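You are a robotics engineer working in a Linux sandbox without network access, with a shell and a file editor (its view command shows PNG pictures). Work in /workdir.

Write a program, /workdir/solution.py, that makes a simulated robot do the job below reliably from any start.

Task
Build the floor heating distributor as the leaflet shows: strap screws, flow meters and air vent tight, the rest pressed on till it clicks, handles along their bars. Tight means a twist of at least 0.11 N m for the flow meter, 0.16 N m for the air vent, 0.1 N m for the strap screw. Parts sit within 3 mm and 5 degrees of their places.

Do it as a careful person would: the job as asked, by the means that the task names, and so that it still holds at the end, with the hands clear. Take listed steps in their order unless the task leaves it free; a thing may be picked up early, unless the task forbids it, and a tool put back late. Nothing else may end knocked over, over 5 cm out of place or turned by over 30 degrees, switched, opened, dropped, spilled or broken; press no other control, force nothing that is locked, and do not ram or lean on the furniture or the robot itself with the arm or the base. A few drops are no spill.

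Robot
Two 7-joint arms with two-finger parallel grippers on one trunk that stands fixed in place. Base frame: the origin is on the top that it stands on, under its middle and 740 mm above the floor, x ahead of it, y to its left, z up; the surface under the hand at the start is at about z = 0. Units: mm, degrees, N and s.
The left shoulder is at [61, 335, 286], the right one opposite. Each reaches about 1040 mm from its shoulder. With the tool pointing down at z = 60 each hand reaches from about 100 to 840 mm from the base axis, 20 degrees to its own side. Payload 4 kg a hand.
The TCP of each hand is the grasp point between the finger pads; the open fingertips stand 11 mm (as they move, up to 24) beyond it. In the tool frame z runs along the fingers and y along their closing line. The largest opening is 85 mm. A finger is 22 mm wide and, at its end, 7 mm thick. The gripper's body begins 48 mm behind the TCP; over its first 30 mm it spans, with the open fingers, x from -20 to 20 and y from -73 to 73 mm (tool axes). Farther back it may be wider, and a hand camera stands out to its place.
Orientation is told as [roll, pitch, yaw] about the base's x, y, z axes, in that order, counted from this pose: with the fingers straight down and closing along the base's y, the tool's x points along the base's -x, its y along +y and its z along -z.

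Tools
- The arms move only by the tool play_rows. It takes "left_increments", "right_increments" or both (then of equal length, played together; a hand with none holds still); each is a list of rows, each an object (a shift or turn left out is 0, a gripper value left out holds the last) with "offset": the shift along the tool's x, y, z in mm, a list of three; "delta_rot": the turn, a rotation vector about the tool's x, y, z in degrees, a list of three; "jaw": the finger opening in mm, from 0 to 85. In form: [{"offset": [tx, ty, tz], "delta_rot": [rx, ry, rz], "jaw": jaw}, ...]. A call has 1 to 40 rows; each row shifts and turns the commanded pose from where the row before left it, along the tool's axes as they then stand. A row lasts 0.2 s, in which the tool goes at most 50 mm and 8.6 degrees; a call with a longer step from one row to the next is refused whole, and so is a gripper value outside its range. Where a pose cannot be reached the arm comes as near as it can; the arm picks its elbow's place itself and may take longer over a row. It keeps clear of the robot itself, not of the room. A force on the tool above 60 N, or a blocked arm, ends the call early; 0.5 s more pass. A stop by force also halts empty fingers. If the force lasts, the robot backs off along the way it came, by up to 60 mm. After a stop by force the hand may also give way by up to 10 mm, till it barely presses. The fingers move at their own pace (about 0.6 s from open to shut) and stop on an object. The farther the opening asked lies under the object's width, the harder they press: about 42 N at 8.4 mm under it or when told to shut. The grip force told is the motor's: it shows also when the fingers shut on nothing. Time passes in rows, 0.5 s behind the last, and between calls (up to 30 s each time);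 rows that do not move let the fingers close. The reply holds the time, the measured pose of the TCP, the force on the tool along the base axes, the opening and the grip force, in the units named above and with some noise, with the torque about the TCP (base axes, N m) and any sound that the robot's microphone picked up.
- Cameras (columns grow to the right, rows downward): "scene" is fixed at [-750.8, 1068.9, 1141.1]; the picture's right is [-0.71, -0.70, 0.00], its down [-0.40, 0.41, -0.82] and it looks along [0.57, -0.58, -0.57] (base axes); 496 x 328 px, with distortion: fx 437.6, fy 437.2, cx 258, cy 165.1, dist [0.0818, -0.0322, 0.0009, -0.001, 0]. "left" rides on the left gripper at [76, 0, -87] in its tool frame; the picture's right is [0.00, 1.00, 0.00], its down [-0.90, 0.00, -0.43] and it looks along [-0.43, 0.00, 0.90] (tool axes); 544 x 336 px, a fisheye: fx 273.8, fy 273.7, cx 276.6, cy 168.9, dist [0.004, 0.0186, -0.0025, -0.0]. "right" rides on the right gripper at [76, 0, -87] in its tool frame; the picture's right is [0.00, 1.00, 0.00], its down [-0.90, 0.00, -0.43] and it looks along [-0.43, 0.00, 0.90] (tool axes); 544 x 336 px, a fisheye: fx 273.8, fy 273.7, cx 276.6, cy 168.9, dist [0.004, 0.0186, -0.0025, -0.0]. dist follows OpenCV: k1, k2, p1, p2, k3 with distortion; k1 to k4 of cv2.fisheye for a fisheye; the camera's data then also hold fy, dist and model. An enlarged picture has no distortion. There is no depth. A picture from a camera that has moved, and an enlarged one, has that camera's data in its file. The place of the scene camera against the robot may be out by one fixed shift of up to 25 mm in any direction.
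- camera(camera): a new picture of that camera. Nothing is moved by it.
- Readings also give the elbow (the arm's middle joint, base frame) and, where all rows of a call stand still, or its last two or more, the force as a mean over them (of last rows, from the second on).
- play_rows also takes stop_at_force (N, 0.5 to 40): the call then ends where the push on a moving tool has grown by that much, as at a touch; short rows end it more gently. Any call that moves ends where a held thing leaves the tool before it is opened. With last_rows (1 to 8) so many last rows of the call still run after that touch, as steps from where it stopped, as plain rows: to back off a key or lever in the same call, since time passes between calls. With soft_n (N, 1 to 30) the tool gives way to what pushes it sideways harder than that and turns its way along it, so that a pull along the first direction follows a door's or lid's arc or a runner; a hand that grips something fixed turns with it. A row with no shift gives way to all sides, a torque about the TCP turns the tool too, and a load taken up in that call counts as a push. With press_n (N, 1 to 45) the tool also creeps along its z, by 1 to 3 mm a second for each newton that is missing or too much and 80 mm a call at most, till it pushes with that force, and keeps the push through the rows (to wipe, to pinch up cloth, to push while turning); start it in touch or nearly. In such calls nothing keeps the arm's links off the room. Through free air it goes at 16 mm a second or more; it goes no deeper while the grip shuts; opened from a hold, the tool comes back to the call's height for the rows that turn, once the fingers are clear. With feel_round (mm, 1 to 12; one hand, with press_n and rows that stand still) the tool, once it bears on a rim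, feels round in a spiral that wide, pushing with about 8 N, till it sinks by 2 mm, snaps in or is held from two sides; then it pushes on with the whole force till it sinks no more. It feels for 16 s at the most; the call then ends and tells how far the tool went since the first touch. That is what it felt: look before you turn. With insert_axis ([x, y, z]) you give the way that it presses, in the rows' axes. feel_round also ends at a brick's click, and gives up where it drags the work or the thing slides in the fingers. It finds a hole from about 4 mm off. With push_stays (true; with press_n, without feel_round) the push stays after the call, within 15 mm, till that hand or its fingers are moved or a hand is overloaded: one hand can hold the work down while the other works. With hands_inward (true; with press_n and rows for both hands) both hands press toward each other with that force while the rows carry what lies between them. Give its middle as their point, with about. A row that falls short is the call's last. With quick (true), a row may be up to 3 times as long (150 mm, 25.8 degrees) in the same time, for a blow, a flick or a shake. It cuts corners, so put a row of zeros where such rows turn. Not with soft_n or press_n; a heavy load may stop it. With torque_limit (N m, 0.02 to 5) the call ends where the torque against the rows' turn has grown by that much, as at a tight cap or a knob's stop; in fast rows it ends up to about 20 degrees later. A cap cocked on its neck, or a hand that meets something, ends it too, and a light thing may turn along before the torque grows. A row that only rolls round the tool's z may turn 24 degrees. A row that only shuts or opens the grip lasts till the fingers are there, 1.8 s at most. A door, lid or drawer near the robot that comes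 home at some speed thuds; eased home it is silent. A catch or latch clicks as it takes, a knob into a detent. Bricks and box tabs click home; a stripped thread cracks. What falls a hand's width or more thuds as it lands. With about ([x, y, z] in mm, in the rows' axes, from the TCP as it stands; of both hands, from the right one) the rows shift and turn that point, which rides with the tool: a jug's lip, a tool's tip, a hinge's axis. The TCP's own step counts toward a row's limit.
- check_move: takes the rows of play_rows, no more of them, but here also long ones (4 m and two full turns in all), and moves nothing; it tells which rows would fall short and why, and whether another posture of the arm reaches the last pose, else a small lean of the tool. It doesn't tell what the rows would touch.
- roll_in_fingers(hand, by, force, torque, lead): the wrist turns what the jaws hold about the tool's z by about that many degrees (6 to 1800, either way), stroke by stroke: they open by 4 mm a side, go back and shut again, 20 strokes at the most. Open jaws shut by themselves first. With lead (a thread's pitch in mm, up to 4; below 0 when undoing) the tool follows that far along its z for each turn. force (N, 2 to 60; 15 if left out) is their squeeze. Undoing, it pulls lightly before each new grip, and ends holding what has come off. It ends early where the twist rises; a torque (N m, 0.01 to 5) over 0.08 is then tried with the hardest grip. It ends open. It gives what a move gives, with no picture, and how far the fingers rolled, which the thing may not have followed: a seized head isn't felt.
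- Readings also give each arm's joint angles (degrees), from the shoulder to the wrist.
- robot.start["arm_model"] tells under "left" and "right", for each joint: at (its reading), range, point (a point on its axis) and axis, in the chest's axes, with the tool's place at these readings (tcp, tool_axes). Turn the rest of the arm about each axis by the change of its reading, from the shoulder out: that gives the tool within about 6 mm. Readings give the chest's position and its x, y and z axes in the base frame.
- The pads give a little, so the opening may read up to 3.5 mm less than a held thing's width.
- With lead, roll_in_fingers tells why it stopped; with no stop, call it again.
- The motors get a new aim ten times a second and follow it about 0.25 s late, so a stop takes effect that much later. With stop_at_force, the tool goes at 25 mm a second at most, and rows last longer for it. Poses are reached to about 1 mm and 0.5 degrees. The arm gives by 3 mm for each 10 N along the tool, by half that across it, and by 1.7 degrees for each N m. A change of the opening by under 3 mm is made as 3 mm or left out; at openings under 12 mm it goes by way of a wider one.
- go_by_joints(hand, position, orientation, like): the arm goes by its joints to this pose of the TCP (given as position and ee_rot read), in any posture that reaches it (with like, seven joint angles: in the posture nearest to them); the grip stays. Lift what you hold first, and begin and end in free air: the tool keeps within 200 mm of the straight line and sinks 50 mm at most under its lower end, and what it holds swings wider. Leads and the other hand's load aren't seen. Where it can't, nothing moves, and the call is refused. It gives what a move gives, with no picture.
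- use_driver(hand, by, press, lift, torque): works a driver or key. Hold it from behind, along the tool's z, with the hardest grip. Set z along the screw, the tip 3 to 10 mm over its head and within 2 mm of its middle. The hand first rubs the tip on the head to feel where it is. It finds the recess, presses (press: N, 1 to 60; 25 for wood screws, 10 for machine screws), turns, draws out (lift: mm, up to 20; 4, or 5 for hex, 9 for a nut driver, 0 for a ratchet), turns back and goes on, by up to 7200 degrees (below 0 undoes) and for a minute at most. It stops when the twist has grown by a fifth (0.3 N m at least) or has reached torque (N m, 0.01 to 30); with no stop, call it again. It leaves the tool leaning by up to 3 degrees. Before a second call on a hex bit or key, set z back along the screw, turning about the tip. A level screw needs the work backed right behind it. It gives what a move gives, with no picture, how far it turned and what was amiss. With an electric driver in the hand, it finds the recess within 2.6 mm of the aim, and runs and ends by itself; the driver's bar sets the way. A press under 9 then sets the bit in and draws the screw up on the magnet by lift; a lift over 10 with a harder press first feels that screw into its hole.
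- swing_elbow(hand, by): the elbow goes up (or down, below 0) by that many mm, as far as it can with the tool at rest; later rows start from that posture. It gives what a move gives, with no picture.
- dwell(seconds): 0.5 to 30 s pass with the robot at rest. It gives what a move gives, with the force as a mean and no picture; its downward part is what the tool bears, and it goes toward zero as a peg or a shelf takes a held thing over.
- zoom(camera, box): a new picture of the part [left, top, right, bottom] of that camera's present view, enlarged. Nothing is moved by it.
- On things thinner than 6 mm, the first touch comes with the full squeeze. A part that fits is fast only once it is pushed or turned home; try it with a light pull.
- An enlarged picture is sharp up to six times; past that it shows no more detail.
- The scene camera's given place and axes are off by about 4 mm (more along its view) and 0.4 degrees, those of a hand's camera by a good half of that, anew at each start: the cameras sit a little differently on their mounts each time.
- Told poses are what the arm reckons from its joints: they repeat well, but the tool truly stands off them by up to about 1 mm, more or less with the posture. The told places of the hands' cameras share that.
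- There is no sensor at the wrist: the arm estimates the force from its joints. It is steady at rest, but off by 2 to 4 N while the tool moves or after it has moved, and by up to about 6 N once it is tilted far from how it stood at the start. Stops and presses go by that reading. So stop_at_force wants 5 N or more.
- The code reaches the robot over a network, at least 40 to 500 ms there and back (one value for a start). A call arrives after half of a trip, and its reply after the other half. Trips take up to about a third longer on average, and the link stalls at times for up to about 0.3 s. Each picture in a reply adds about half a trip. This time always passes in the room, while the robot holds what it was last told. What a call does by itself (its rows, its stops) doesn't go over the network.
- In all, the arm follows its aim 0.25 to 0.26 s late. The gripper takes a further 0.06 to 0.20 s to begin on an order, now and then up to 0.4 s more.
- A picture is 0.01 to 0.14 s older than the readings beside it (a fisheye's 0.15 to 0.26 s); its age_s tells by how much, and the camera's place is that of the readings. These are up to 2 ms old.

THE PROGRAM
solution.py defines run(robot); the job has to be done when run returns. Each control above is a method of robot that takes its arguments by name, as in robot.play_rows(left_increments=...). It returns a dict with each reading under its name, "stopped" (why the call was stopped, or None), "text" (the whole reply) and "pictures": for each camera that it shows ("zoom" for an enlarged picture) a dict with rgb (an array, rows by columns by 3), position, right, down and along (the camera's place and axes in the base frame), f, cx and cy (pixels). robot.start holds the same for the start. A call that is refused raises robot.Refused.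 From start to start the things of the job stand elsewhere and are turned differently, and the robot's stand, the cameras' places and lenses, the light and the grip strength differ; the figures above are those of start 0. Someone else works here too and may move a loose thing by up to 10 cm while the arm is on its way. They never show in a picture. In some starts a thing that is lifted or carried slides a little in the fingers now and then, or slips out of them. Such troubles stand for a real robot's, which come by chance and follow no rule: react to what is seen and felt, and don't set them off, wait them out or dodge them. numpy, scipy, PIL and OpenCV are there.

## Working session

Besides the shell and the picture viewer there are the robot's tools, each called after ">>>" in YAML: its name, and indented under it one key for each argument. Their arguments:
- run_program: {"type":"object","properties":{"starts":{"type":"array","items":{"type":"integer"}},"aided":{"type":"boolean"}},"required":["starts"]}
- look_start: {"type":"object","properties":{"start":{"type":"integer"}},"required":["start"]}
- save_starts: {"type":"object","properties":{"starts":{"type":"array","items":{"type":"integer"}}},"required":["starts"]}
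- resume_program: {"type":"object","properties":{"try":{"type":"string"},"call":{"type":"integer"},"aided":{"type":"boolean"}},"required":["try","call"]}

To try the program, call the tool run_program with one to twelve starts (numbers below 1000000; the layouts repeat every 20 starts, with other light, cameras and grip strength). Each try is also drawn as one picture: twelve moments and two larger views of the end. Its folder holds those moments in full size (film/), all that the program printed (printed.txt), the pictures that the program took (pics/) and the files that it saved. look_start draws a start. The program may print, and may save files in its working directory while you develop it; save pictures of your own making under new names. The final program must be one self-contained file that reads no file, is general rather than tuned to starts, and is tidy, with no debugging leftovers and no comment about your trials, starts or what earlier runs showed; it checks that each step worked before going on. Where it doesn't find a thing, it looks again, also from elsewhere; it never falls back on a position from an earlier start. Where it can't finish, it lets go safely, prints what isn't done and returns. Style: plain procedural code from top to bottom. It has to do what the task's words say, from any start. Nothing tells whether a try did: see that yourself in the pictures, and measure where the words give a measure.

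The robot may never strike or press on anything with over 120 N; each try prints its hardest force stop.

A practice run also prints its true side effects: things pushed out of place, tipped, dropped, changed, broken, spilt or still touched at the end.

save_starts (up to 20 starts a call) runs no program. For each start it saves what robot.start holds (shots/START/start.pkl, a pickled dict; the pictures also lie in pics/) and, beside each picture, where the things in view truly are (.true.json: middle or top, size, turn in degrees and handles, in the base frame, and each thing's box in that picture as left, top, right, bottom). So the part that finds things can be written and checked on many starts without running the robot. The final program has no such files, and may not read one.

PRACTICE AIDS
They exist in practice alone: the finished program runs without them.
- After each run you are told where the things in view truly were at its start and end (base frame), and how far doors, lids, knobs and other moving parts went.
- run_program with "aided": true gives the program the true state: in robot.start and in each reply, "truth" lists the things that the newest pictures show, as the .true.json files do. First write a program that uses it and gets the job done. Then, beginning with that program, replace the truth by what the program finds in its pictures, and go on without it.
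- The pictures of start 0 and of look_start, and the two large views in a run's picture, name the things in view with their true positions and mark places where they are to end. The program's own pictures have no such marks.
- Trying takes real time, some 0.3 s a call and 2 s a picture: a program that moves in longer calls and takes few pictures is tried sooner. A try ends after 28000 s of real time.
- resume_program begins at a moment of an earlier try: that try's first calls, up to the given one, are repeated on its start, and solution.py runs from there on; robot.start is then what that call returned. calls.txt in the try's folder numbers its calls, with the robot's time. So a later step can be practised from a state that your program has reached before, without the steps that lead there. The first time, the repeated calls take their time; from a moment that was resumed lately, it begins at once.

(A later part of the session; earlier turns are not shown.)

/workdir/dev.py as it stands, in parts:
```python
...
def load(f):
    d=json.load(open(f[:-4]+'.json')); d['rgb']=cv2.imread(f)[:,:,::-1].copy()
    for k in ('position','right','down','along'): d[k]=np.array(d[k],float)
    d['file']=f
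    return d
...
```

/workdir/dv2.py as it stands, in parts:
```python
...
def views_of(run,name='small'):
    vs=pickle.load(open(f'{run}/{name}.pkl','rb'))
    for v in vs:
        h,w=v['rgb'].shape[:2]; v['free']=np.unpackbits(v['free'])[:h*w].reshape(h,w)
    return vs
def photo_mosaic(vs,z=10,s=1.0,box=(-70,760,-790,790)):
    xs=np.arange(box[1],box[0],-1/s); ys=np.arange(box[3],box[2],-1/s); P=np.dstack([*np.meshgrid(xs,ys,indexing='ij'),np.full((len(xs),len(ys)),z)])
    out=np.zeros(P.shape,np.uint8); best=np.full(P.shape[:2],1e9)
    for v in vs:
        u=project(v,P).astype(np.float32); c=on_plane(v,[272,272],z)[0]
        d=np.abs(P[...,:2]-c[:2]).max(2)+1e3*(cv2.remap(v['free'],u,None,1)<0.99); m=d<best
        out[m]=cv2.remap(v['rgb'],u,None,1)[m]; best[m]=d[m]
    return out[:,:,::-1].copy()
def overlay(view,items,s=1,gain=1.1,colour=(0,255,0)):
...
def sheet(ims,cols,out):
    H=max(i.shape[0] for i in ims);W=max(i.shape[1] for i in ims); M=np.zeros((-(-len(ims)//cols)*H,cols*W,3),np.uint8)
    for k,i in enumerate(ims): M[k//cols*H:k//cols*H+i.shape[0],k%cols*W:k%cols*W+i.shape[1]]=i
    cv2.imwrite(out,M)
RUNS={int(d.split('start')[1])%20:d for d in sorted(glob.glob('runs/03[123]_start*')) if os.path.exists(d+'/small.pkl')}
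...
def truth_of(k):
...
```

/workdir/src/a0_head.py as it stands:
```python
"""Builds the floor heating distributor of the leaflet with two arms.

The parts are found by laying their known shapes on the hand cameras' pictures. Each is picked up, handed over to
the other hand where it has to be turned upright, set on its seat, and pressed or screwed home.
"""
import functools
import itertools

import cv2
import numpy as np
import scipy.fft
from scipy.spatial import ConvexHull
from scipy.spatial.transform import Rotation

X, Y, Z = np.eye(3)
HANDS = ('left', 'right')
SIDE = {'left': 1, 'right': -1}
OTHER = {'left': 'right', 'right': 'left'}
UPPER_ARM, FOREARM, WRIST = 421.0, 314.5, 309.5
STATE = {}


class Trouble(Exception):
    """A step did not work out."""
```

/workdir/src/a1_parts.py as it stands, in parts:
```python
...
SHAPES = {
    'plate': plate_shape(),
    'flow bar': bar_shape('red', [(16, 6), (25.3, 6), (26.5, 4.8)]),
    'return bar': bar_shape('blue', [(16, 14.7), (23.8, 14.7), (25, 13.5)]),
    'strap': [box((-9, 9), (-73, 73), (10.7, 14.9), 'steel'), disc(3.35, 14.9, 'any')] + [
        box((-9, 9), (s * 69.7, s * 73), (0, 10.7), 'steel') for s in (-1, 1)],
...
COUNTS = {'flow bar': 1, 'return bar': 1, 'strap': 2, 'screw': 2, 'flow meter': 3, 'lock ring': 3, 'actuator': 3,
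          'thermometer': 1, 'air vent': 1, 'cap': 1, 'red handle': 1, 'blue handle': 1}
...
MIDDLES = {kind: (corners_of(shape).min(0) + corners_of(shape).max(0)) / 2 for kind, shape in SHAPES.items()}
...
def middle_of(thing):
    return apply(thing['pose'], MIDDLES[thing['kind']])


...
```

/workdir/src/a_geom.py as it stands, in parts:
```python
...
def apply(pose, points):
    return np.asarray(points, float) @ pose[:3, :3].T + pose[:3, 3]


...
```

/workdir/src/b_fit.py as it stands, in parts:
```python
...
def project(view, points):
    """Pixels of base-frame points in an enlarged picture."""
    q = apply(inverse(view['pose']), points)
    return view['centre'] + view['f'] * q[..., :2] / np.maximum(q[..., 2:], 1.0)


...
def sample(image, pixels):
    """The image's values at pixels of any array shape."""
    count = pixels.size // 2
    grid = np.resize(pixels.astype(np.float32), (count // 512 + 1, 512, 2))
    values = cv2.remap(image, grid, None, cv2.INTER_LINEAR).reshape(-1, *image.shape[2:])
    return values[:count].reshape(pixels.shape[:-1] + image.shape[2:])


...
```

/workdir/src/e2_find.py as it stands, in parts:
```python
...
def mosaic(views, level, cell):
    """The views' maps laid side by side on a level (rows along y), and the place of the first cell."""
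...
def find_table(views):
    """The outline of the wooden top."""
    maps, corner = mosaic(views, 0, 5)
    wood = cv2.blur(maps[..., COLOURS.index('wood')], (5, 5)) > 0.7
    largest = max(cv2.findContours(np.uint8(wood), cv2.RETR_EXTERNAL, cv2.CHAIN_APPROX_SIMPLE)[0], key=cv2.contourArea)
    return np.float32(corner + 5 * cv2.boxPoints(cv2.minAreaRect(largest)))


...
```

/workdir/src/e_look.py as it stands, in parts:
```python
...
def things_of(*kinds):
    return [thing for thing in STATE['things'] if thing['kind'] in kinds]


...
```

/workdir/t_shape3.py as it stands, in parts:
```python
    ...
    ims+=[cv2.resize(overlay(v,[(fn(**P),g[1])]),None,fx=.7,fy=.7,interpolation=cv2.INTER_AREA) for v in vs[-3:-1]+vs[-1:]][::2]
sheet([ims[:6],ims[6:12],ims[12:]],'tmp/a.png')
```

```bash
cd /workdir; cat src/e_look.py src/e2_find.py dv2.py tmp/det1.py tmp/e31.py
```

```text
# ---------------------------------------------------------------- taking pictures

FISHEYE_F, FISHEYE_CENTRE, FISHEYE_SIZE = 273.8, np.array([276.6, 168.9]), np.array([544, 336])


def snap(hand, point, size):
    """An enlarged picture about that many mm wide round a point, with a mask of what the robot leaves free."""
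    x, y, z = apply(inverse(tool_of(hand) @ CAMERA), point)
    centre = FISHEYE_CENTRE + FISHEYE_F * np.arctan2(np.hypot(x, y), z) * unit(np.array([x, y]))
    half = min(FISHEYE_F * np.arctan(size / 2 / np.linalg.norm([x, y, z])), 160)
    centre = np.clip(centre, half, FISHEYE_SIZE - half)
    picture = call('zoom', camera=hand, box=np.r_[centre - half, centre + half].tolist())['pictures']['zoom']
    told = frame(picture['position'], picture['along'], picture['down'])
    view = {'hand': hand, 'told': told, 'pose': told @ STATE['mount'][hand], 'f': picture['f'],
            'centre': np.array([picture['cx'], picture['cy']]), 'rgb': np.asarray(picture['rgb'])}
    view['free'] = free_mask(view)
    return view


def free_mask(view):
    """1 where neither the arms nor the grippers hide the scene."""
    mask = np.zeros(view['rgb'].shape[:2], np.uint8)
    to_camera = inverse(view['pose'])
    for hand in HANDS:
        tool = tool_of(hand)
        pieces = [apply(tool, p['corners']) for p in finger_shape(round(opening_of(hand))) + PALM]
        balls = skeleton(hand, joints_of(hand))[:20]
        pieces += [ball[:3] + ball[3] * unit(np.array(list(itertools.product((-1, 0, 1), repeat=3)))) for ball in balls]
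        for corners in pieces + [p['corners'] for p in ROBOT_FEET[:1] + ROBOT_FEET[2:]]:
            if apply(to_camera, corners)[:, 2].min() > 5:
                cv2.fillConvexPoly(mask, cv2.convexHull(project(view, corners).round().astype(np.int32)), 1)
    mask[[0, -1]] = mask[:, [0, -1]] = 1
    return 1 - cv2.dilate(mask, np.ones((7, 7), np.uint8))


def sight_lines(hand, joints, targets):
    """The share of the targets that this arm's camera sees past the arms and the leaflet."""
    eye = (arm_pose(hand, joints)[0] @ CAMERA)[:3, 3]
    columns = [np.linspace([60, y, 0, 50], [60, y, 290, 50], 7) for y in (-330, 330)]
    balls = np.concatenate([skeleton(hand, joints)[:20], skeleton(OTHER[hand], joints_of(OTHER[hand]))] + columns)
    rays = targets - eye
    share = np.clip((balls[:, :3] - eye) @ rays.T / (rays ** 2).sum(1), 0, 1)
    seen = (np.linalg.norm(eye + share[..., None] * rays - balls[:, None, :3], axis=2) > balls[:, 3:]).all(0)
    for leaflet in things_of('leaflet'):
        local = inverse(leaflet['pose'])
        seen &= ~hidden(SHAPES['leaflet'], apply(local, targets), apply(local, eye))
    return seen.mean()


def things_of(*kinds):
    return [thing for thing in STATE['things'] if thing['kind'] in kinds]


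def viewpoint(point, distance, yaw, tilt):
    """The tool's pose that has the point in the picture above the fingers, seen from a tilt off the vertical."""
    sight = shift(*point) @ turn(Z, yaw) @ turn(Y, tilt) @ turn(Z, -90) @ turn(X, 180) @ shift(z=-distance)
    return sight @ inverse(CAMERA @ turn(X, 10))


def look_at(hand, point, size, distance=500, tilts=(0, 20, -20), turns=(0, 45, -45, 90, -90, 135, -135)):
    """Goes to where the camera best sees the ground round a point, and takes a picture."""
    heights, points = widened(height_map(standing()), 16), load_skin(hand)
    targets = point + size / 2.6 * np.array(list(itertools.product((-1, 0, 1), (-1, 0, 1), [0])))
    outward, choices = heading(point - [60, SIDE[hand] * 330, 0]), []
    for tilt, aside in itertools.product(tilts, turns):
        goal = viewpoint(point, distance, outward + aside, tilt)
        joints = next((q for q in itertools.islice(postures(hand, goal), 2)
                       if free_posture(hand, q, heights, points)), None)
        if joints is not None:
            choices.append((sight_lines(hand, joints, targets) - 0.002 * len(choices), goal, joints))
            if choices[-1][0] > 0.9:
                break
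    for _, goal, joints in sorted(choices, key=lambda choice: -choice[0])[:3]:
        try:
            travel(hand, goal, joints)
        except Trouble:
            continue
        rest(hand, 1)
        return snap(hand, point, size)
    return None


# ---------------------------------------------------------------- finding things in pictures

COLOURS = ('red', 'brass', 'blue', 'steel', 'white', 'black', 'dull', 'ground', 'plate', 'wood', 'straight', 'slanted')


def above(values, level, width):
    return np.clip(0.5 + (values - level) / width, 0, 1)


def wood_colour(planes, free):
    """The colour of the table's wood all over a picture, carried across whatever else is in it."""
    small, free = planes[::8, ::8], free[::8, ::8] > 0
    warm = free & (np.abs(small[..., 1:] - [0.17, 0.29]) < [0.14, 0.11]).all(2)
    overall = np.median(small[warm], axis=0) if warm.sum() > 300 else [np.median(small[..., 0]), 0.19, 0.29]
    wood = overall = np.float32(overall) + np.zeros_like(small)
    for _ in range(3):
        weight = (free * np.exp(-(((small - wood) / np.float32([0.6, 0.05, 0.06])) ** 2).sum(2)))[..., None]
        wood = cv2.GaussianBlur(weight * small + 0.02 * overall, (0, 0), 6)
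        wood /= cv2.GaussianBlur(weight + 0.02, (0, 0), 6)[..., None]
    return cv2.resize(wood, planes.shape[1::-1])


def colour_maps(view):
    """At half size, from 0 to 255: how well each pixel agrees with each colour, and how edges run on the table."""
    if 'maps' not in view:
        planes = colour_planes(view['rgb'])
        light, reddish, yellowish = cv2.split(planes - wood_colour(planes, view['free']))
        red, brass = above(reddish, 0.22, 0.15), above(yellowish, 0.13, 0.12)
        blue = above(-yellowish, 0.35, 0.1) * above(-reddish, 0.12, 0.08)
        pale = above(-reddish, 0.06, 0.06) * above(-yellowish, 0.08, 0.08) * (1 - blue)
        ground = 1 - np.maximum.reduce([red, brass, blue, pale])
        gx, gy = gradients(view)
        edges = ((gx - 1j * gy) ** 2).sum(2) / ((gx * gx + gy * gy).sum(2) + 0.025 ** 2)
        edges *= np.exp(2j * np.radians(heading(view['pose'][:3, 0])))
        maps = [red, brass, blue, pale, pale * above(light, 0, 0.4), pale * above(-light, 0.1, 0.4),
                pale * above(-light, -0.12, 0.25), ground, ground * above(-yellowish, 0.09, 0.08),
                ground * above(yellowish, -0.09, 0.08), 0.5 + edges.real / 2, 0.5 + edges.imag / 2]
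        view['maps'] = np.dstack([cv2.pyrDown(np.uint8(255 * image)) for image in maps])
    return view['maps']


def colour_weights(shape, which, seen):
    """For an image of piece numbers: how much each pixel counts toward each colour; small patches count more."""
    colours = np.array([p['colour'] for p in shape] + ['any'])[which]
    masks = {colour: (colours == colour) & seen for colour in set(colours[seen]) - {'any'}}
    total = sum(np.sqrt(mask.sum()) for mask in masks.values())
    weights = {colour: 0.7 * mask / np.sqrt(mask.sum()) / total for colour, mask in masks.items()}
    rim = (cv2.dilate(np.uint8(which >= 0), np.ones((5, 5), np.uint8)) > 0) & (which < 0) & seen
    return {COLOURS.index(colour): w for colour, w in {**weights, 'ground': 0.3 * rim / max(rim.sum(), 1)}.items()}


def colour_score(view, kind, pose):
    """How well a picture's colours agree with a thing at this pose, and the share of it that is in view."""
    pixels = project(view, apply(pose, corners_of(SHAPES[kind])))
    pitch = max(np.sqrt(cv2.contourArea(cv2.convexHull(np.float32(pixels))) / 350), 1)
    grid = np.dstack(np.meshgrid(*[np.arange(low - 3 * pitch, high + 3 * pitch, pitch)
                                   for low, high in zip(pixels.min(0), pixels.max(0))]))
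    camera = inverse(pose) @ view['pose']
    rays = np.c_[(grid.reshape(-1, 2) - view['centre']) / view['f'], np.ones(grid.size // 2)] @ camera[:3, :3].T
    which = cast(SHAPES[kind], camera[:3, 3], rays)[1].reshape(grid.shape[:2])
    seen, values = sample(view['free'], grid) > 0, sample(colour_maps(view), grid / 2) / 255
    score = sum((weight * values[..., colour]).sum() for colour, weight in colour_weights(SHAPES[kind], which, seen).items())
    return score, (seen & (which >= 0)).sum() / max((which >= 0).sum(), 1)


@functools.cache
def pattern(kind, number, cell):
    """A resting thing seen from above: its level, and its pixels' weights for the colours and the edge directions."""
    shape, pose = SHAPES[kind], rested(kind, RESTS[kind][number][0])
    half = int(np.linalg.norm(apply(pose, corners_of(shape))[:, :2], axis=1).max() / cell) + 4
    grid = cell * np.dstack(np.meshgrid(*[np.arange(-half, half + 1.0)] * 2)).reshape(-1, 2)
    starts = apply(inverse(pose), np.c_[grid, np.full(len(grid), 300)])
    depth, which = cast(shape, starts, np.tile(-pose[2, :3], (len(grid), 1)))
    weights = colour_weights(shape, which.reshape(2 * half + 1, -1), np.ones((2 * half + 1,) * 2, bool))
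    points, way = outline(shape, apply(inverse(pose), [0, 0, 3000]), cell / 2)
    points, way = apply(pose, points), way @ pose[:3, :3].T
    edges = np.zeros((2 * half + 1,) * 2, complex)
    np.add.at(edges, tuple((points[:, 1::-1] / cell + half).round().astype(int).T),
              -(way[:, 0] + 1j * way[:, 1]) ** 2 / len(points))
    return np.median(300 - depth[which >= 0]), weights, edges


def mosaic(views, level, cell):
    """The views' maps laid side by side on a level (rows along y), and the place of the first cell."""
    spans = [on_plane(view, [[0, 0], [543, 0], [0, 543], [543, 543]], level)[:, :2] for view in views]
    spans = [np.clip([span.min(0), span.max(0)], [-130, -850], [800, 850]) // cell for span in spans]
    first, last = np.min(spans, axis=(0, 1)), np.max(spans, axis=(0, 1))
    total = np.full((*np.int32(last - first)[::-1] + 1, len(COLOURS)), 1e-9, np.float32)
    total[..., :-2], total[..., -2:], weights = 1e-9 * 100, 1e-9 * 128, total[..., :1].copy()
    for view, (low, high) in zip(views, spans):
        x, y = np.meshgrid(*[cell * np.arange(a, b + 1) for a, b in zip(low, high)])
        pixels = np.float32(project(view, np.dstack([x, y, np.full(x.shape, level)])))
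        weight = cv2.remap(view['free'], pixels, None, cv2.INTER_NEAREST) * np.exp(-((pixels - 272) ** 2).sum(2) / 1e4)
        blur = int(np.linalg.norm(pixels[0, 0] - pixels[0, min(1, len(x[0]) - 1)]) / 2 + 0.5) | 1
        window = tuple(slice(int(a), int(b) + 1) for a, b in zip(low - first, high - first))[::-1]
        total[window] += weight[..., None] * cv2.remap(cv2.blur(colour_maps(view), (min(blur, 9),) * 2), pixels / 2, None, 1)
        weights[window] += weight[..., None]
    total /= 255 * weights
    total[..., -2:] = 2 * total[..., -2:] - 1
    return total, first * cell


def rough_matches(views, kinds, usual_only):
    """Places and turns on the table at which the kinds' patterns match the views."""
    cell = float(np.interp(min(LENGTHS[kind] for kind in kinds), [20, 60, 200], [1.5, 2.5, 4]).round(1))
    cases = [(kind, number) for kind in kinds for number in range(1 if usual_only else len(RESTS[kind]))]
    matches = []
    for level in {round(pattern(*case, cell)[0] / 16) * 16 for case in cases}:
        maps, corner = mosaic(views, level, cell)
        size = [cv2.getOptimalDFTSize(n + int(max(LENGTHS[kind] for kind in kinds) / cell) + 12) for n in maps.shape[:2]]
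        spectrum = functools.cache(lambda colour: scipy.fft.rfft2(maps[..., colour], size))
        for kind, number in cases:
            height, weights, edges = pattern(kind, number, cell)
            if round(height / 16) * 16 != level:
                continue
            turned, period = RESTS[kind][number]
            share = 0.75 if kind in ('cradle', 'block') else 0.3
            best, best_yaw = np.zeros((2, *maps.shape[:2]), np.float32)
            for yaw in np.arange(0, max(period, 1), np.clip(400 * cell / LENGTHS[kind], 5, 20)):
                spin = cv2.getRotationMatrix2D((len(edges) // 2,) * 2, 180 - yaw, 1)
                spun = 1.6 * share * edges * np.exp(2j * np.radians(yaw))
                kernels = {**{colour: (1 - share) * w for colour, w in weights.items()}, -2: spun.real, -1: spun.imag}
                score = scipy.fft.irfft2(sum(spectrum(colour) * scipy.fft.rfft2(cv2.warpAffine(np.float32(k), spin, k.shape), size)
                                             for colour, k in kernels.items()), size)
                score = score[len(edges) // 2:, len(edges) // 2:][:len(best), :best.shape[1]]
                best_yaw[score > best] = yaw
                best = np.maximum(best, score)
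            peaks = np.argwhere((best == cv2.dilate(best, np.ones((7, 7), np.uint8))) & (best > 0.45))
            peaks = [(peak, corner + cell * peak[::-1]) for peak in sorted(peaks, key=lambda p: -best[tuple(p)])[:300]]
            matches += [{'kind': kind, 'rest': number, 'score': best[tuple(peak)],
                         'pose': rested(kind, turn(Z, best_yaw[tuple(peak)]) @ turned, *spot)}
                        for peak, spot in peaks if cv2.pointPolygonTest(STATE['table'], tuple(spot), True) > 12][:12]
    return sorted(matches, key=lambda match: -match['score'])


def footprint(thing):
    return cv2.convexHull(np.float32(apply(thing['pose'], corners_of(SHAPES[thing['kind']]))[:, :2]))


def clash(a, b):
    """Whether two things would take up much the same place."""
    if np.linalg.norm(middle_of(a) - middle_of(b)) > (LENGTHS[a['kind']] + LENGTHS[b['kind']]) / 2:
        return False
    prints = footprint(a), footprint(b)
    return cv2.intersectConvexConvex(*prints)[0] > 0.45 * min(map(cv2.contourArea, prints))


def refined(match, views):
    """A rough match fitted to the edges in the view that shows it best, with a score from 0 to 1."""
    kind, big = match['kind'], LENGTHS[match['kind']] > 100
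    corners = apply(match['pose'], corners_of(SHAPES[kind]))
    view = max(views, key=lambda v: (sample(v['free'], project(v, corners)) > 0).mean()
               - np.linalg.norm(project(v, middle_of(match)) - 272) / 1500)
    pose, edges = fit([view], SHAPES[kind], match['pose'], (0, 1, 2, 5) if big and kind in COUNTS else (0, 1, 5),
                      (8, 5, 3, 1.5) if big else (4, 2.5, 1.5), count=300 if big else 150)
    colours, share = colour_score(view, kind, pose)
    return {**match, 'pose': pose, 'score': np.sqrt(edges) * colours * min(1, share + 0.15) * 0.93 ** bool(match['rest']),'detail':np.round([match['score'],edges,colours,share],2)}


def without(view, things):
    """The view with these things masked out, but for the plate's flat and what is of wood."""
    free = view['free'].copy()
    for thing in things:
        for p in SHAPES[thing['kind']]:
            pixels = project(view, apply(thing['pose'], p['corners'])).round().astype(np.int32)
            if p['colour'] not in ('plate', 'wood'):
                cv2.fillConvexPoly(free, cv2.convexHull(pixels), 0)
    colour_maps(view)
    return {**view, 'free': cv2.erode(free, np.ones((3, 3), np.uint8))}


def identify(views, kinds, wanted, known=(), usual_only=False):
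    """The things of these kinds that the views show besides the known ones, the surest first."""
    views, found = [without(view, known) for view in views], []
    matches = rough_matches(views, kinds, usual_only)
    for _ in range(wanted + 8):
        if not matches or sum(thing['score'] > 0.65 for thing in found) >= wanted:
            break
        rivals = [m for m in matches if m['score'] > matches[0]['score'] - 0.2 and clash(m, matches[0])]
        tries = rivals[:4] + [{**m, 'pose': shift(*middle_of(m)) @ turn(Z, 180) @ shift(*-middle_of(m)) @ m['pose']}
                              for m in rivals[:2] if RESTS[m['kind']][m['rest']][1] == 360]
        best = max((refined(m, views) for m in tries), key=lambda thing: thing['score'])
        matches = [m for m in matches if not any(m is r for r in rivals) and not (best['score'] > 0.5 and clash(m, best))]
        found.append(best)
    found.sort(key=lambda thing: -thing['score'])
    return [t for k, t in enumerate(found) if t['score'] > (0.35 if t['kind'] in COUNTS or t['kind'] == 'plate' else 0.62)
            and not any(clash(t, other) for other in found[:k])]


def find_table(views):
    """The outline of the wooden top."""
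    maps, corner = mosaic(views, 0, 5)
    wood = cv2.blur(maps[..., COLOURS.index('wood')], (5, 5)) > 0.7
    largest = max(cv2.findContours(np.uint8(wood), cv2.RETR_EXTERNAL, cv2.CHAIN_APPROX_SIMPLE)[0], key=cv2.contourArea)
    return np.float32(corner + 5 * cv2.boxPoints(cv2.minAreaRect(largest)))


def find_leaflet(views, plate):
    """The leaflet stands somewhere behind the plate and faces it."""
    views = sorted(views, key=lambda view: np.linalg.norm(view['pose'][:2, 3] - apply(plate, [150, 0, 0])[:2]))[:3]
    guesses = [plate @ shift(x, y) for x in range(140, 280, 20) for y in range(-90, 91, 30)]
    guess = max(guesses, key=lambda pose: sum(colour_score(view, 'leaflet', pose)[0] for view in views))
    return {'kind': 'leaflet', 'pose': fit(views, SHAPES['leaflet'], guess, (0, 1), (20, 12, 6, 3))[0]}
import pickle,glob,re,os,sys,time,json
os.chdir('/workdir')
for f in ['src/a0_head.py','src/a_geom.py','src/a1_parts.py','src/a2_hand.py']+sorted(glob.glob('src/[b-z]*.py')): exec(compile(open(f).read(),f,'exec'))
def views_of(run,name='small'):
    vs=pickle.load(open(f'{run}/{name}.pkl','rb'))
    for v in vs:
        h,w=v['rgb'].shape[:2]; v['free']=np.unpackbits(v['free'])[:h*w].reshape(h,w)
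    return vs
def photo_mosaic(vs,z=10,s=1.0,box=(-70,760,-790,790)):
    xs=np.arange(box[1],box[0],-1/s); ys=np.arange(box[3],box[2],-1/s); P=np.dstack([*np.meshgrid(xs,ys,indexing='ij'),np.full((len(xs),len(ys)),z)])
    out=np.zeros(P.shape,np.uint8); best=np.full(P.shape[:2],1e9)
    for v in vs:
        u=project(v,P).astype(np.float32); c=on_plane(v,[272,272],z)[0]
        d=np.abs(P[...,:2]-c[:2]).max(2)+1e3*(cv2.remap(v['free'],u,None,1)<0.99); m=d<best
        out[m]=cv2.remap(v['rgb'],u,None,1)[m]; best[m]=d[m]
    return out[:,:,::-1].copy()
def overlay(view,items,s=1,gain=1.1,colour=(0,255,0)):
    im=cv2.resize(np.clip(view['rgb'][:,:,::-1]*gain,0,255).astype(np.uint8),None,fx=s,fy=s)
    for shape,pose in items:
        eye=apply(inverse(pose),view['pose'][:3,3]); sc=view['f']/np.linalg.norm(eye)
        P,_=outline(shape,eye,3/sc/s)
        for u in project(view,apply(pose,P)):
            x,y=((u+0.5)*s-0.5).round().astype(int)
            if 0<=x<im.shape[1] and 0<=y<im.shape[0]: im[y,x]=colour
    return im
def sheet(ims,cols,out):
    H=max(i.shape[0] for i in ims);W=max(i.shape[1] for i in ims); M=np.zeros((-(-len(ims)//cols)*H,cols*W,3),np.uint8)
    for k,i in enumerate(ims): M[k//cols*H:k//cols*H+i.shape[0],k%cols*W:k%cols*W+i.shape[1]]=i
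    cv2.imwrite(out,M)
RUNS={int(d.split('start')[1])%20:d for d in sorted(glob.glob('runs/03[123]_start*')) if os.path.exists(d+'/small.pkl')}
NAMES={'bracket strap':'strap','valve actuator':'actuator','red valve handle':'red handle','blue valve handle':'blue handle','strap screw':'screw'}
def truth_of(k):
    out=[]
    for f in glob.glob(f'shots/{k}/pics/*.true.json'):
        for t in json.load(open(f))['things']:
            kind=NAMES.get(t['name'],t['name'])
            if kind not in SHAPES or any(o[0]==kind and np.linalg.norm(np.subtract(o[2]['centre'],t['centre']))<3 for o in out): continue
            c=corners_of(SHAPES[kind]); mid=(c.min(0)+c.max(0))/2
            if 'bar' in kind: mid=np.array([-9.3,0,-3]); R=turn(Z,t['yaw'])@turn(X,t['tilt'])
            else: R=turn(Z,t['yaw'])@turn(Y,t['tilt'])
            out.append((kind,shift(*t['centre'])@R@shift(*-mid),t))
    return out
exec(open('/workdir/dv2.py').read())
cv2.setNumThreads(1)
def show(k,fs): print(k,' '.join(f"{f['kind']}{middle_of(f).round().astype(int).tolist()}{'r%d'%f['rest'] if f.get('rest') else ''}:{f.get('score',0):.2f}".replace(', ',',') for f in fs),flush=True)
for k in map(int,sys.argv[1:]):
    t=time.time(); W=views_of(RUNS[k],'wide'); S=views_of(RUNS[k]); T=[]
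    STATE['table']=find_table(W+S); print(STATE['table'].round().tolist())
    f=identify(W,['plate'],1); T.append(time.time()-t); plate=f[0]
    if plate['pose'][0,0]<0: plate['pose']=plate['pose']@turn(Z,180)
    known=[plate,find_leaflet(W,plate['pose'])]; T.append(time.time()-t)
    for views,kinds,n,usual in ((W,['flow bar','return bar','driver'],3,False),(W,['cradle'],2,True),(S,['strap'],2,True),(S,['flow meter','actuator','air vent','thermometer','red handle','blue handle','lock ring','block'],14,True),(S,['screw','cap'],3,True)):
        f=identify(views,kinds,n,known,usual); T.append(time.time()-t); known+=f
    for f in known: f.pop('view',0)
    pickle.dump(known,open(f'tmp/det_{k}.pkl','wb')); show(k,known); print(np.round(T,1))

import pickle,time
def keep(name,views):
    pickle.dump([{**{k:v for k,v in w.items() if k not in('gradients','free')},'free':np.packbits(w['free']>0.5)} for w in views if w],open(name+'.pkl','wb'))
def run(robot):
    t=time.time()
    wake(robot); small=[];wide=[]
    for hand in HANDS:
        s=SIDE[hand]
        for j,y in enumerate((95,285,475,665)):
            for i,x in enumerate((60,250,440,630)[::1 if j%2==0 else -1]):
                P=np.array([x,s*y,10.])
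                v=look_at(hand,P,270)
                if v is None: print('none',hand,P); continue
                v.pop('gradients'); v['free']=v['free']>0.5; small.append(v)
                if x in(250,440) and y<500: wide.append(snap(hand,P,600)); wide[-1].pop('gradients')
        park(hand)
    keep('small',small); keep('wide',wide); print('cpu',time.process_time(),'wall',time.time()-t)
```

```bash
cd /workdir; cat old/t_run2.py; cat mont.py; ls runs | head -80; nproc; free -m
```

```text
CAL={'left':np.zeros(6),'right':np.zeros(6)}
def cal_pose(c): return shift(*c[:3])@turn(c[3:],1)
def view_from(h,p):
    Tm=np.eye(4); Tm[:3,:3]=Rotation.from_matrix(np.array([p['right'],p['down'],p['along']],float).T).as_matrix(); Tm[:3,3]=p['position']
    rgb=np.asarray(p['rgb']); fr=np.zeros(rgb.shape[:2],np.float32); fr[3:-3,3:-3]=1
    return dict(told=Tm,pose=Tm@cal_pose(CAL[h]),f=p['f'],centre=np.array([p['cx'],p['cy']]),rgb=rgb,gradients=gradients(rgb),free=fr)
def snap(h,P,size): return view_from(h,zoom_at(h,np.array(P,float),size))
def stay(h,n=2,jaw=None,**kw): return play(h,[STATE['aim'][h]]*n,jaw,**kw)
def calibrate(h,views,plate,reaches=(5,3,2,1.2,0.8)):
    shape=SHAPES['plate']
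    for reach in reaches:
        found=[edge_search(v,shape,plate,reach,900) for v in views]
        slopes=[10*edge_slopes(v,f,[twisted(plate,0.1*np.eye(6)[k]) for k in (0,1,2,5)]+[twisted(v['pose'],-0.1*np.eye(6)[k]) for k in range(6)]) for v,f in zip(views,found)]
        x=solve_edges(found,slopes,reach,np.r_[0.1,0.1,1e5,0.1,1,1,1,20,20,20])
        plate=twisted(plate,np.r_[x[:3],0,0,x[3]])@plate; CAL[h]=CAL[h]+x[4:]
        for v in views: v['pose']=v['told']@cal_pose(CAL[h])
    print(h,'cal',CAL[h].round(2).tolist(),'plate',plate[:3,3].round(2),round(heading(plate[:3,0]),2),[round(edge_score([edge_search(v,shape,plate,0.6,900)]),2) for v in views])
    return plate
def line(h,goal,jaw=None,step=40,settle=0,**kw): return play(h,between(STATE['aim'][h],goal,0,step)+[goal]*settle,jaw,**kw)
def exact(h,goal,jaw=None):
    line(h,goal,jaw,settle=2)
def draw(name,view,items):
    im=view['rgb'][:,:,::-1].copy()
    for shape,pose in items:
        eye=apply(inverse(pose),view['pose'][:3,3]); sc=view['f']/np.linalg.norm(eye)
        P,_=outline(shape,eye,3/sc)
        for u in project(view,apply(pose,P)):
            x,y=u.round().astype(int)
            if 0<=x<im.shape[1] and 0<=y<im.shape[0]: im[y,x]=(0,255,0)
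    cv2.imwrite(name+'.png',im)
def pp(p): return str(p[:3,3].round(1))+str(rotvec(p).round(1))
def must(ok):
    if not ok: raise RuntimeError('no way')
def rise(h,z=220):
    a=STATE['aim'][h]
    if a[2,3]<z-1: line(h,shift(0,0,z-a[2,3])@a)
def park(h):
    rise(h); must(jump(h,T(330,SIDE[h]*480,300,180+SIDE[h]*30)))
def over(h,g,z=220,jaw=None):
    rise(h,z); must(go(h,shift(0,0,max(0,z-g[2,3]))@g,jaw,v=False))
def press(h,n,rows=5,**kw):
    r=stay(h,rows,press_n=n,**kw); STATE['aim'][h]=told(h); return r
def grip(h,jaw):
    return stay(h,1,jaw)
def start0(robot):
    setup(robot)
    CAL['right']=np.array([-0.35, -1.54, -1.06, -0.08, 0.0, 0.05]); CAL['left']=np.array([2.64, 0.56, 3.27, -0.1, 0.16, 0.04])
    return shift(319.2,-40.2,0)
def togo(h,g): return (told(h)[:3,3]-g[:3,3]).round(1)
def dwell(s=1): STATE['reading']=STATE['robot'].dwell(seconds=s)
def locate(h,kind,pose,tool,free=(0,1,2,5),size=120,spots=((0,0,0),),name=None):
    over(h,tool); line(h,tool,settle=3)
    vs=[snap(h,apply(pose,s),size) for s in spots]
    now,s=fit(vs,SHAPES[kind],pose,free,(5,4,3,2,1,1)); print(kind,pp(now),round(s,2))
    if name: draw(name,vs[0],[(SHAPES[kind],now)])
    return now
def press(h,n,rows=5,**kw):
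    r=stay(h,rows,press_n=n,**kw); STATE['aim'][h]=told(h)@shift(0,0,0.3*max(0,-told(h)[:3,2]@r[h+'_ft_force'])); return r
def sync(h):
    stay(h,2); d=togo(h,STATE['aim'][h]); STATE['aim'][h]=told(h)
    if np.abs(d).max()>1: print('sync',d)
def pick(h,kind,pose,G,opening,free=(0,1,5),size=100,sym=False,hover=45,jaw=0):
    over(h,pose@G,jaw=opening); grip(h,opening)
    for hv in (hover+30,hover):
        line(h,shift(0,0,hv)@pose@G,settle=3)
        v=snap(h,apply(pose,np.concatenate([p['corners'] for p in SHAPES[kind]]).mean(0)),size)
        pose,s=fit([v],SHAPES[kind],pose,free,(5,4,3,2,1,1)); print(kind,pp(pose),round(s,2))
    draw('pick_'+kind.replace(' ','_'),v,[(SHAPES[kind],pose)])
    g=pose@G; line(h,shift(0,0,10)@g); line(h,g,step=5,settle=2,stop_at_force=8); sh('at',h); print(togo(h,g))
    grip(h,jaw); sh('grip',h); grasp=inverse(told(h))@pose
    line(h,shift(0,0,30)@g,step=15); rise(h,170); stay(h,3)
    return in_hand(h,kind,grasp,size)
def in_hand(h,kind,grasp,size,free=(0,1,2,4),name='held'):
    c=np.concatenate([p['corners'] for p in SHAPES[kind]]).mean(0)
    v=snap(h,apply(told(h)@grasp,c),size)
    now,s=fit([v],SHAPES[kind],told(h)@grasp,free,(3,2,1,1),axes=told(h)); print(name,pp(now@inverse(told(h)@grasp)@told(h)@inverse(told(h))),'d',(inverse(told(h))@now-grasp)[:3,3].round(1),round(s,2),'w',STATE['reading'][h+'_grip_width']); draw(name+'_'+kind.replace(' ','_'),v,[(SHAPES[kind],now)])
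    return inverse(told(h))@now
def other(h): return 'left' if h=='right' else 'right'
def handover(a,kind,grasp,depth,opening,size=100,jaw=0):
    """depth: part z of the taker's TCP"""
    b=other(a); s=SIDE[a]
    A=frame([330,s*20,300],[0,-s,-1],[s,0,0]); must(jump(a,A)); stay(a,2)
    part=told(a)@grasp
    def goal(part): return frame(apply(part,[0,0,depth]),-part[:3,2],A[:3,2]*k)
    for k in (1,-1):
        if next(postures(b,goal(part)@shift(0,0,-120)),None) is not None: break
    must(jump(b,goal(part)@shift(0,0,-120))); grip(b,opening)
    line(b,goal(part)@shift(0,0,-35),settle=3)
    c=np.concatenate([p['corners'] for p in SHAPES[kind]]).mean(0)
    va=snap(a,apply(part,c),size); vb=snap(b,apply(part,c),size)
    p2,sc=fit([vb],SHAPES[kind],part,(0,1),(4,3,2,1,1),axes=vb['pose']); print('taker sees',(p2-part)[:3,3].round(1),round(sc,2))
    p2,sc=fit([va,vb],SHAPES[kind],part,(0,1,2,3,4),(4,3,2,1,1),axes=part); print('both see',(p2-part)[:3,3].round(1),round(angle_between(p2[:3,2],part[:3,2]),1),round(sc,2))
    draw('ho_a_'+kind.replace(' ','_'),va,[(SHAPES[kind],p2)]); draw('ho_b_'+kind.replace(' ','_'),vb,[(SHAPES[kind],p2)])
    part=p2; g=goal(part); line(b,g,step=10,settle=2,stop_at_force=6); sh('taker at',b); print(togo(b,g))
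    grip(b,jaw); sh('taker grip',b); sh('giver',a); new=inverse(told(b))@part
    grip(a,STATE['reading'][a+'_grip_width']+16); line(a,STATE['aim'][a]@shift(0,0,-80)); stay(b,2)
    new=in_hand(b,kind,new,size,name='taken')
    line(b,STATE['aim'][b]@shift(0,0,-40)); park(a)
    return new
def roll(h,**kw):
    STATE['reading']=r=STATE['robot'].roll_in_fingers(hand=h,**kw); STATE['aim'][h]=told(h); sh('roll',h)
def lying(x,y,z,yaw,tilt,L): return shift(x,y,z)@turn(Z,yaw)@turn(Y,tilt)@shift(0,0,-L/2)
def side_grasp(pose,along,tip,beyond=24.2):
    p=apply(pose,[0,0,along]); p[2]=tip+beyond
    return inverse(pose)@T(*p,heading(pose[:3,2]))
def upright(h,grasp,at,yaw):
    """tool pose that stands the held part upright at 'at'"""
    g=T(0,0,0,yaw); z=(g@grasp)[:3,2]; g=turn(unit(np.cross(z,Z)),angle_between(z,Z))@g
    return shift(*(np.array(at)-(g@grasp)[:3,3]))@g
def touch(h,xy,z0,yaw,deep=14):
    g=T(xy[0],xy[1],z0+24.2,yaw); line(h,shift(0,0,g[2,3]-STATE['aim'][h][2,3])@STATE['aim'][h]); must(go(h,g,v=False)); grip(h,0)
    line(h,shift(0,0,-deep)@g,step=2,stop_at_force=5); z=told(h)[2,3]-24.2; print('top at',round(z,2),extra()[:20]); line(h,g); return z
def spin(h,deg,lead=0,step=24,**kw):
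    n=int(abs(deg)/step)+1; a=STATE['aim'][h]
    return play(h,[a@turn(Z,deg*i/n)@shift(0,0,lead*deg/360*i/n) for i in range(1,n+1)],**kw)
def jump(h,g):
    q1=next(postures(h,g),None)
    if q1 is None: print('no posture',h,g[:3,3]); return False
    q0=joints_of(h); n=int(np.abs(q1-q0).max()/70)+1
    for i in range(1,n+1):
        q=q0+(q1-q0)*i/n; p=arm_pose(h,q)[0] if i<n else g
        try: by_joints(h,p,q)
        except STATE['robot'].Refused: print('refused',q.round()); line(h,p)
    return True

def seat_on(h,kind,grasp,at,yaw,start,host,hostpose,name,feel=6):
    g=upright(h,grasp,at,yaw); over(h,g,220); line(h,shift(0,0,start+25)@g,settle=3)
    v=snap(h,np.array(at)+[0,0,start],130)
    now,s=fit([v],SHAPES[host],hostpose,(0,1),(2,1,1)); print(host,(now-hostpose)[:3,3].round(1),s); draw('hover_'+name,v,[(SHAPES[host],now),(SHAPES[kind],told(h)@grasp)])
    g=shift(*(now-hostpose)[:3,3])@g
    line(h,shift(0,0,start+3)@g,settle=3); print(togo(h,g)); zoom_at(h,np.array(at)+[0,0,start],70)
    line(h,shift(0,0,-3)@g,step=3,stop_at_force=5); sh('down',h); print(togo(h,g))
    if togo(h,g)[2]>start-2:
        r=stay(h,3,press_n=feel,feel_round=3); sh('feel',h); STATE['aim'][h]=told(h); print(togo(h,g))
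    return g
import cv2,numpy as np,glob,sys,os
def mont(fs,out,cols=4,size=None,gain=1.0):
    ims=[]
    for f in fs:
        im=cv2.imread(f)
        if size: 
            s=size/max(im.shape[:2]); im=cv2.resize(im,None,fx=s,fy=s,interpolation=cv2.INTER_AREA)
        im=np.clip(im*gain,0,255).astype(np.uint8)
        cv2.putText(im,os.path.basename(f)[:-4],(4,14),0,0.45,(0,255,255),1)
        ims.append(im)
    H=max(i.shape[0] for i in ims);W=max(i.shape[1] for i in ims)
    rows=(len(ims)+cols-1)//cols
    M=np.zeros((rows*H,cols*W,3),np.uint8)
    for k,i in enumerate(ims): M[k//cols*H:k//cols*H+i.shape[0],k%cols*W:k%cols*W+i.shape[1]]=i
    cv2.imwrite(out,M)
if __name__=='__main__':
    a=sys.argv
    mont(a[4:],a[1],int(a[2]),int(a[3]) or None)
002_start1
003_start0
004_start0
005_start0
006_start0
007_start0
008_start0
009_start0
010_start0
011_start0
012_start0
013_start0
014_start0
015_start0
016_start0
017_start0
018_start0
019_start0
020_start0
021_start0
022_start0
023_start0
024_start0
025_start0
026_start0
027_start0
028_start0
029_start0
030_start0
031_start0
031_start1
032_start106
032_start127
032_start148
032_start169
032_start190
032_start22
032_start43
032_start64
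032_start85
033_start207
033_start211
033_start232
033_start253
033_start274
033_start295
033_start316
033_start337
033_start358
033_start379
2
               total        used        free      shared  buff/cache   available
Mem:            3984         297        3552          13         352        3686
Swap:              0           0           0
```

```bash
cd /workdir; cat > tmp/tb.py <<'E'
exec(open('/workdir/dv2.py').read())
ims=[]
for k in (1,5,8,9,12,15):
    W=views_of(RUNS[k],'wide'); S=views_of(RUNS[k])
    maps,corner=mosaic(W+S,0,5)
    w=maps[...,COLOURS.index('wood')]
    ims.append(cv2.cvtColor(np.uint8(255*w.T[::-1,::-1]),cv2.COLOR_GRAY2BGR))
    ims.append(cv2.resize(photo_mosaic(S,0,0.2,(-130,800,-850,850)),None,fx=1,fy=1))
sheet(ims,4,'tmp/a.png')
E
python tmp/tb.py
```

```text
(no output)
```

View /workdir/tmp/a.png

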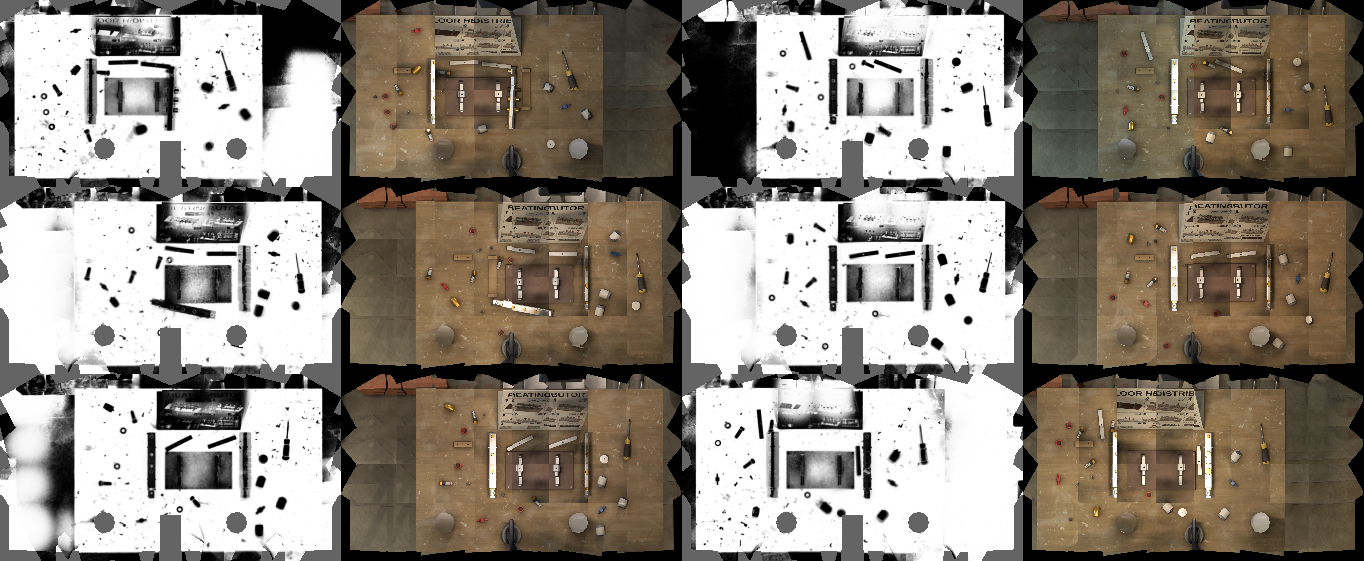

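```bash
cd /workdir; python - <<'E'
import re
s=open('src/e2_find.py').read()
a=s.index('def find_table'); b=s.index('def find_leaflet')
s=s[:a]+s[b:]
s=s.replace("for peak, spot in peaks if cv2.pointPolygonTest(STATE['table'], tuple(spot), True) > 12][:12]","for peak, spot in peaks if on_table(spot)][:12]")
s=s.replace("def rough_matches(","""def on_table(spot, margin=0):
    \"\"\"Whether a spot is on the top round the plate.\"\"\"
    return all((np.abs(spot[:2] - apply(plate['pose'], [0, 0, 0])[:2]) < np.array([392, 604]) - margin).all()
               for plate in things_of('plate'))


def rough_matches(""")
open('src/e2_find.py','w').write(s)
s=open('tmp/det1.py').read()
s=s.replace("STATE['table']=find_table(W+S); print(STATE['table'].round().tolist())","STATE['things']=[]")
s=s.replace("known=[plate,","STATE['things']=[plate]; known=[plate,")
open('tmp/det1.py','w').write(s)
E
export OMP_NUM_THREADS=1 OPENBLAS_NUM_THREADS=1; (python tmp/det1.py 0 1 2 3 4 5 6 7 8 9 > tmp/d_a.txt &  python tmp/det1.py 10 11 12 13 14 15 16 17 18 19 > tmp/d_b.txt; wait)
cat > tmp/det3.py <<'E'
exec(open('/workdir/dv2.py').read())
for k in range(20):
    F=pickle.load(open(f'tmp/det_{k}.pkl','rb')); T=truth_of(k)
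    msg=[]
    for kind,n in {**COUNTS,'plate':1,'driver':1,'block':1,'cradle':2}.items():
        f=[t for t in F if t['kind']==kind]
        if len(f)!=n: msg.append(f"{kind}:{len(f)}/{n} "+str([(middle_of(t)[:2].round().astype(int).tolist(),round(float(t['score']),2)) for t in f]))
        elif min(t['score'] for t in f)<0.5: msg.append(f"{kind} low {min(t['score'] for t in f):.2f}")
    for kind,pose,t in T:
        c=apply(pose,MIDDLES[kind]); d=min([np.linalg.norm(middle_of(f)[:2]-c[:2]) for f in F if f['kind']==kind]+[999])
        if d>6: msg.append(f"MISS {kind} {c.round().tolist()} d={d:.0f}")
    print(k,'; '.join(msg))
E
python tmp/det3.py
```

```text
0 screw low 0.46; plate low 0.48; cradle:1/2 [([358, 198], 0.77)]
1 screw:3/2 [([238, 517], 0.46), ([348, 343], 0.42), ([552, -47], 0.37)]; plate low 0.45; cradle:1/2 [([354, -74], 0.68)]
2 screw low 0.42; cradle:1/2 [([353, 295], 0.74)]
3 screw low 0.43; air vent low 0.46; cradle:0/2 []
4 flow bar low 0.46; actuator:4/3 [([438, -199], 0.87), ([78, -82], 0.87), ([64, -170], 0.86), ([685, -35], 0.44)]; cradle:0/2 []; MISS flow bar [348.0, 344.0, 26.0] d=11
5 screw low 0.46; plate low 0.45; cradle:0/2 []
6 flow bar:2/1 [([212, 456], 0.72), ([347, -75], 0.56)]; return bar:0/1 []; screw low 0.41; actuator:5/3 [([264, -169], 0.85), ([206, 17], 0.83), ([433, -151], 0.81), ([685, -11], 0.37), ([685, 376], 0.37)]; cap:2/1 [([206, 662], 0.76), ([321, -374], 0.37)]; driver:0/1 []; cradle:1/2 [([357, 397], 0.73)]; MISS return bar [346.0, -75.0, 42.0] d=999
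7 screw low 0.45; cradle:1/2 [([349, -372], 0.7)]
8 screw low 0.47; lock ring low 0.38; block:2/1 [([450, 245], 0.96), ([503, -85], 0.65)]; cradle:1/2 [([355, 95], 0.76)]
9 screw low 0.46; plate low 0.40; cradle:0/2 []
10 screw:3/2 [([401, 261], 0.51), ([337, 275], 0.49), ([558, 227], 0.39)]; flow meter:2/3 [([253, 532], 0.74), ([211, 417], 0.69)]; cap:2/1 [([377, 399], 0.6), ([560, 235], 0.4)]; block:2/1 [([445, 345], 0.93), ([424, 59], 0.68)]; cradle:1/2 [([319, -234], 0.62)]; MISS flow bar [346.0, 195.0, 42.0] d=6; MISS flow meter [574.0, 228.0, 10.0] d=409
11 screw low 0.47; cradle:0/2 []
12 screw low 0.44; plate low 0.43; cradle:0/2 []
13 screw:1/2 [([401, 432], 0.49)]; actuator:5/3 [([163, -114], 0.85), ([162, -218], 0.85), ([483, -416], 0.79), ([687, 160], 0.45), ([690, -232], 0.41)]; cradle:1/2 [([359, -272], 0.69)]; MISS screw [554.0, 300.0, 4.0] d=202
14 screw low 0.45; cradle:0/2 []; MISS actuator [389.0, -448.0, 20.0] d=6; MISS actuator [90.0, -512.0, 20.0] d=6
15 flow bar:2/1 [([347, 397], 0.6), ([335, -75], 0.58)]; return bar:0/1 []; screw:3/2 [([284, 505], 0.56), ([250, 580], 0.5), ([602, -42], 0.39)]; cradle:0/2 []; MISS return bar [346.0, -75.0, 42.0] d=999
16 screw:3/2 [([671, 337], 0.5), ([373, 420], 0.44), ([544, -150], 0.35)]; driver:0/1 []; block:2/1 [([448, 442], 0.91), ([427, 8], 0.72)]; cradle:0/2 []
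17 cradle:0/2 []
18 screw:3/2 [([130, 157], 0.53), ([133, 406], 0.49), ([555, -247], 0.4)]; actuator:5/3 [([217, -452], 0.9), ([290, -522], 0.88), ([490, -365], 0.84), ([686, -232], 0.46), ([686, 155], 0.39)]; cradle:0/2 []
19 flow bar:2/1 [([343, 245], 0.62), ([346, -227], 0.53)]; return bar:0/1 []; screw low 0.36; flow meter:2/3 [([358, 522], 0.74), ([381, 429], 0.6)]; actuator:5/3 [([84, -445], 0.9), ([151, -64], 0.85), ([307, -319], 0.84), ([686, 201], 0.37), ([687, -186], 0.37)]; cradle:0/2 []; MISS return bar [346.0, -225.0, 42.0] d=999; MISS flow meter [122.0, 16.0, 10.0] d=488; MISS screw [438.0, 171.0, 4.0] d=242
```

```bash
cd /workdir; cat > tmp/vis.py <<'E'
exec(open('/workdir/dv2.py').read())
# usage: vis.py k,x,y,size ...
ims=[]
for a in sys.argv[1:]:
    k,x,y,size=map(int,a.split(','))
    S=views_of(RUNS[k]); F=pickle.load(open(f'tmp/det_{k}.pkl','rb'))
    P=np.array([x,y,10.])
    if size>270: S=views_of(RUNS[k],'wide')
    v=min(S,key=lambda v:np.linalg.norm(project(v,P)-272)+1e3*(sample(v['free'],project(v,P[None]))[0]==0))
    im=overlay(v,[(SHAPES[f['kind']],f['pose']) for f in F if np.linalg.norm(middle_of(f)-P)<size+100],2,1.3)
    u=project(v,P)*2; h=int(size*v['f']/np.linalg.norm(v['pose'][:3,3]-P))
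    M=np.float32([[220/h,0,220-u[0]*220/h],[0,220/h,220-u[1]*220/h]])
    im=cv2.warpAffine(im,M,(440,440)); cv2.putText(im,a,(4,14),0,0.5,(0,255,255),1); ims.append(im)
sheet(ims,3,'tmp/a.png')
E
python tmp/vis.py 10,574,228,120 13,554,300,100 19,122,16,120 19,438,171,80 4,348,344,380 6,346,-75,380 19,346,-225,380 18,600,-30,600 3,300,400,400; grep -h "^3 \|^8 " tmp/d_a.txt
```

```text
3 plate[321,62,40]:0.54 leaflet[599,61,133]:0.00 flow bar[323,286,40]:0.71 return bar[346,-174,37]:0.66 driver[304,-458,14]:0.66 strap[609,378,9]:0.95 strap[577,-277,7]:0.94 block[450,446,8]:0.95 actuator[279,-317,20]:0.87 actuator[185,-74,20]:0.85 actuator[199,-1,20]:0.84 red handle[252,487,10]:0.84 flow meter[485,355,10]:0.73 flow meter[301,624,10]:0.71 blue handle[133,-61,10]:0.69 lock ring[515,552,8]:0.67 flow meter[440,548,10]:0.65 lock ring[134,493,8]:0.65 lock ring[336,483,8]:0.62 thermometer[48,-179,13]:0.62 air vent[141,340,16]:0.46 cap[534,602,7]:0.73 screw[364,571,5]:0.51 screw[533,419,5]:0.43
8 plate[316,-139,40]:0.51 leaflet[597,-137,133]:0.00 driver[370,-641,14]:0.65 return bar[344,-371,43]:0.62 flow bar[200,-58,36]:0.61 cradle[355,95,15]:0.76 strap[486,-44,10]:0.94 strap[468,-255,10]:0.93 block[450,245,8]:0.96 actuator[266,-466,20]:0.88 actuator[186,-442,20]:0.83 actuator[555,-513,20]:0.82 lock ring[438,3,8]:0.79 red handle[303,332,10]:0.77 blue handle[467,-517,10]:0.76 lock ring[582,194,8]:0.76 flow meter[369,411,10]:0.74 air vent[230,282,16]:0.73 flow meter[352,191,10]:0.72 thermometer[210,-625,13]:0.72 block[503,-85,8]:0.65 flow meter[424,59,10]:0.65 lock ring[74,50,8]:0.38 cap[497,100,7]:0.82 screw[489,159,5]:0.50 screw[179,146,5]:0.47
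```

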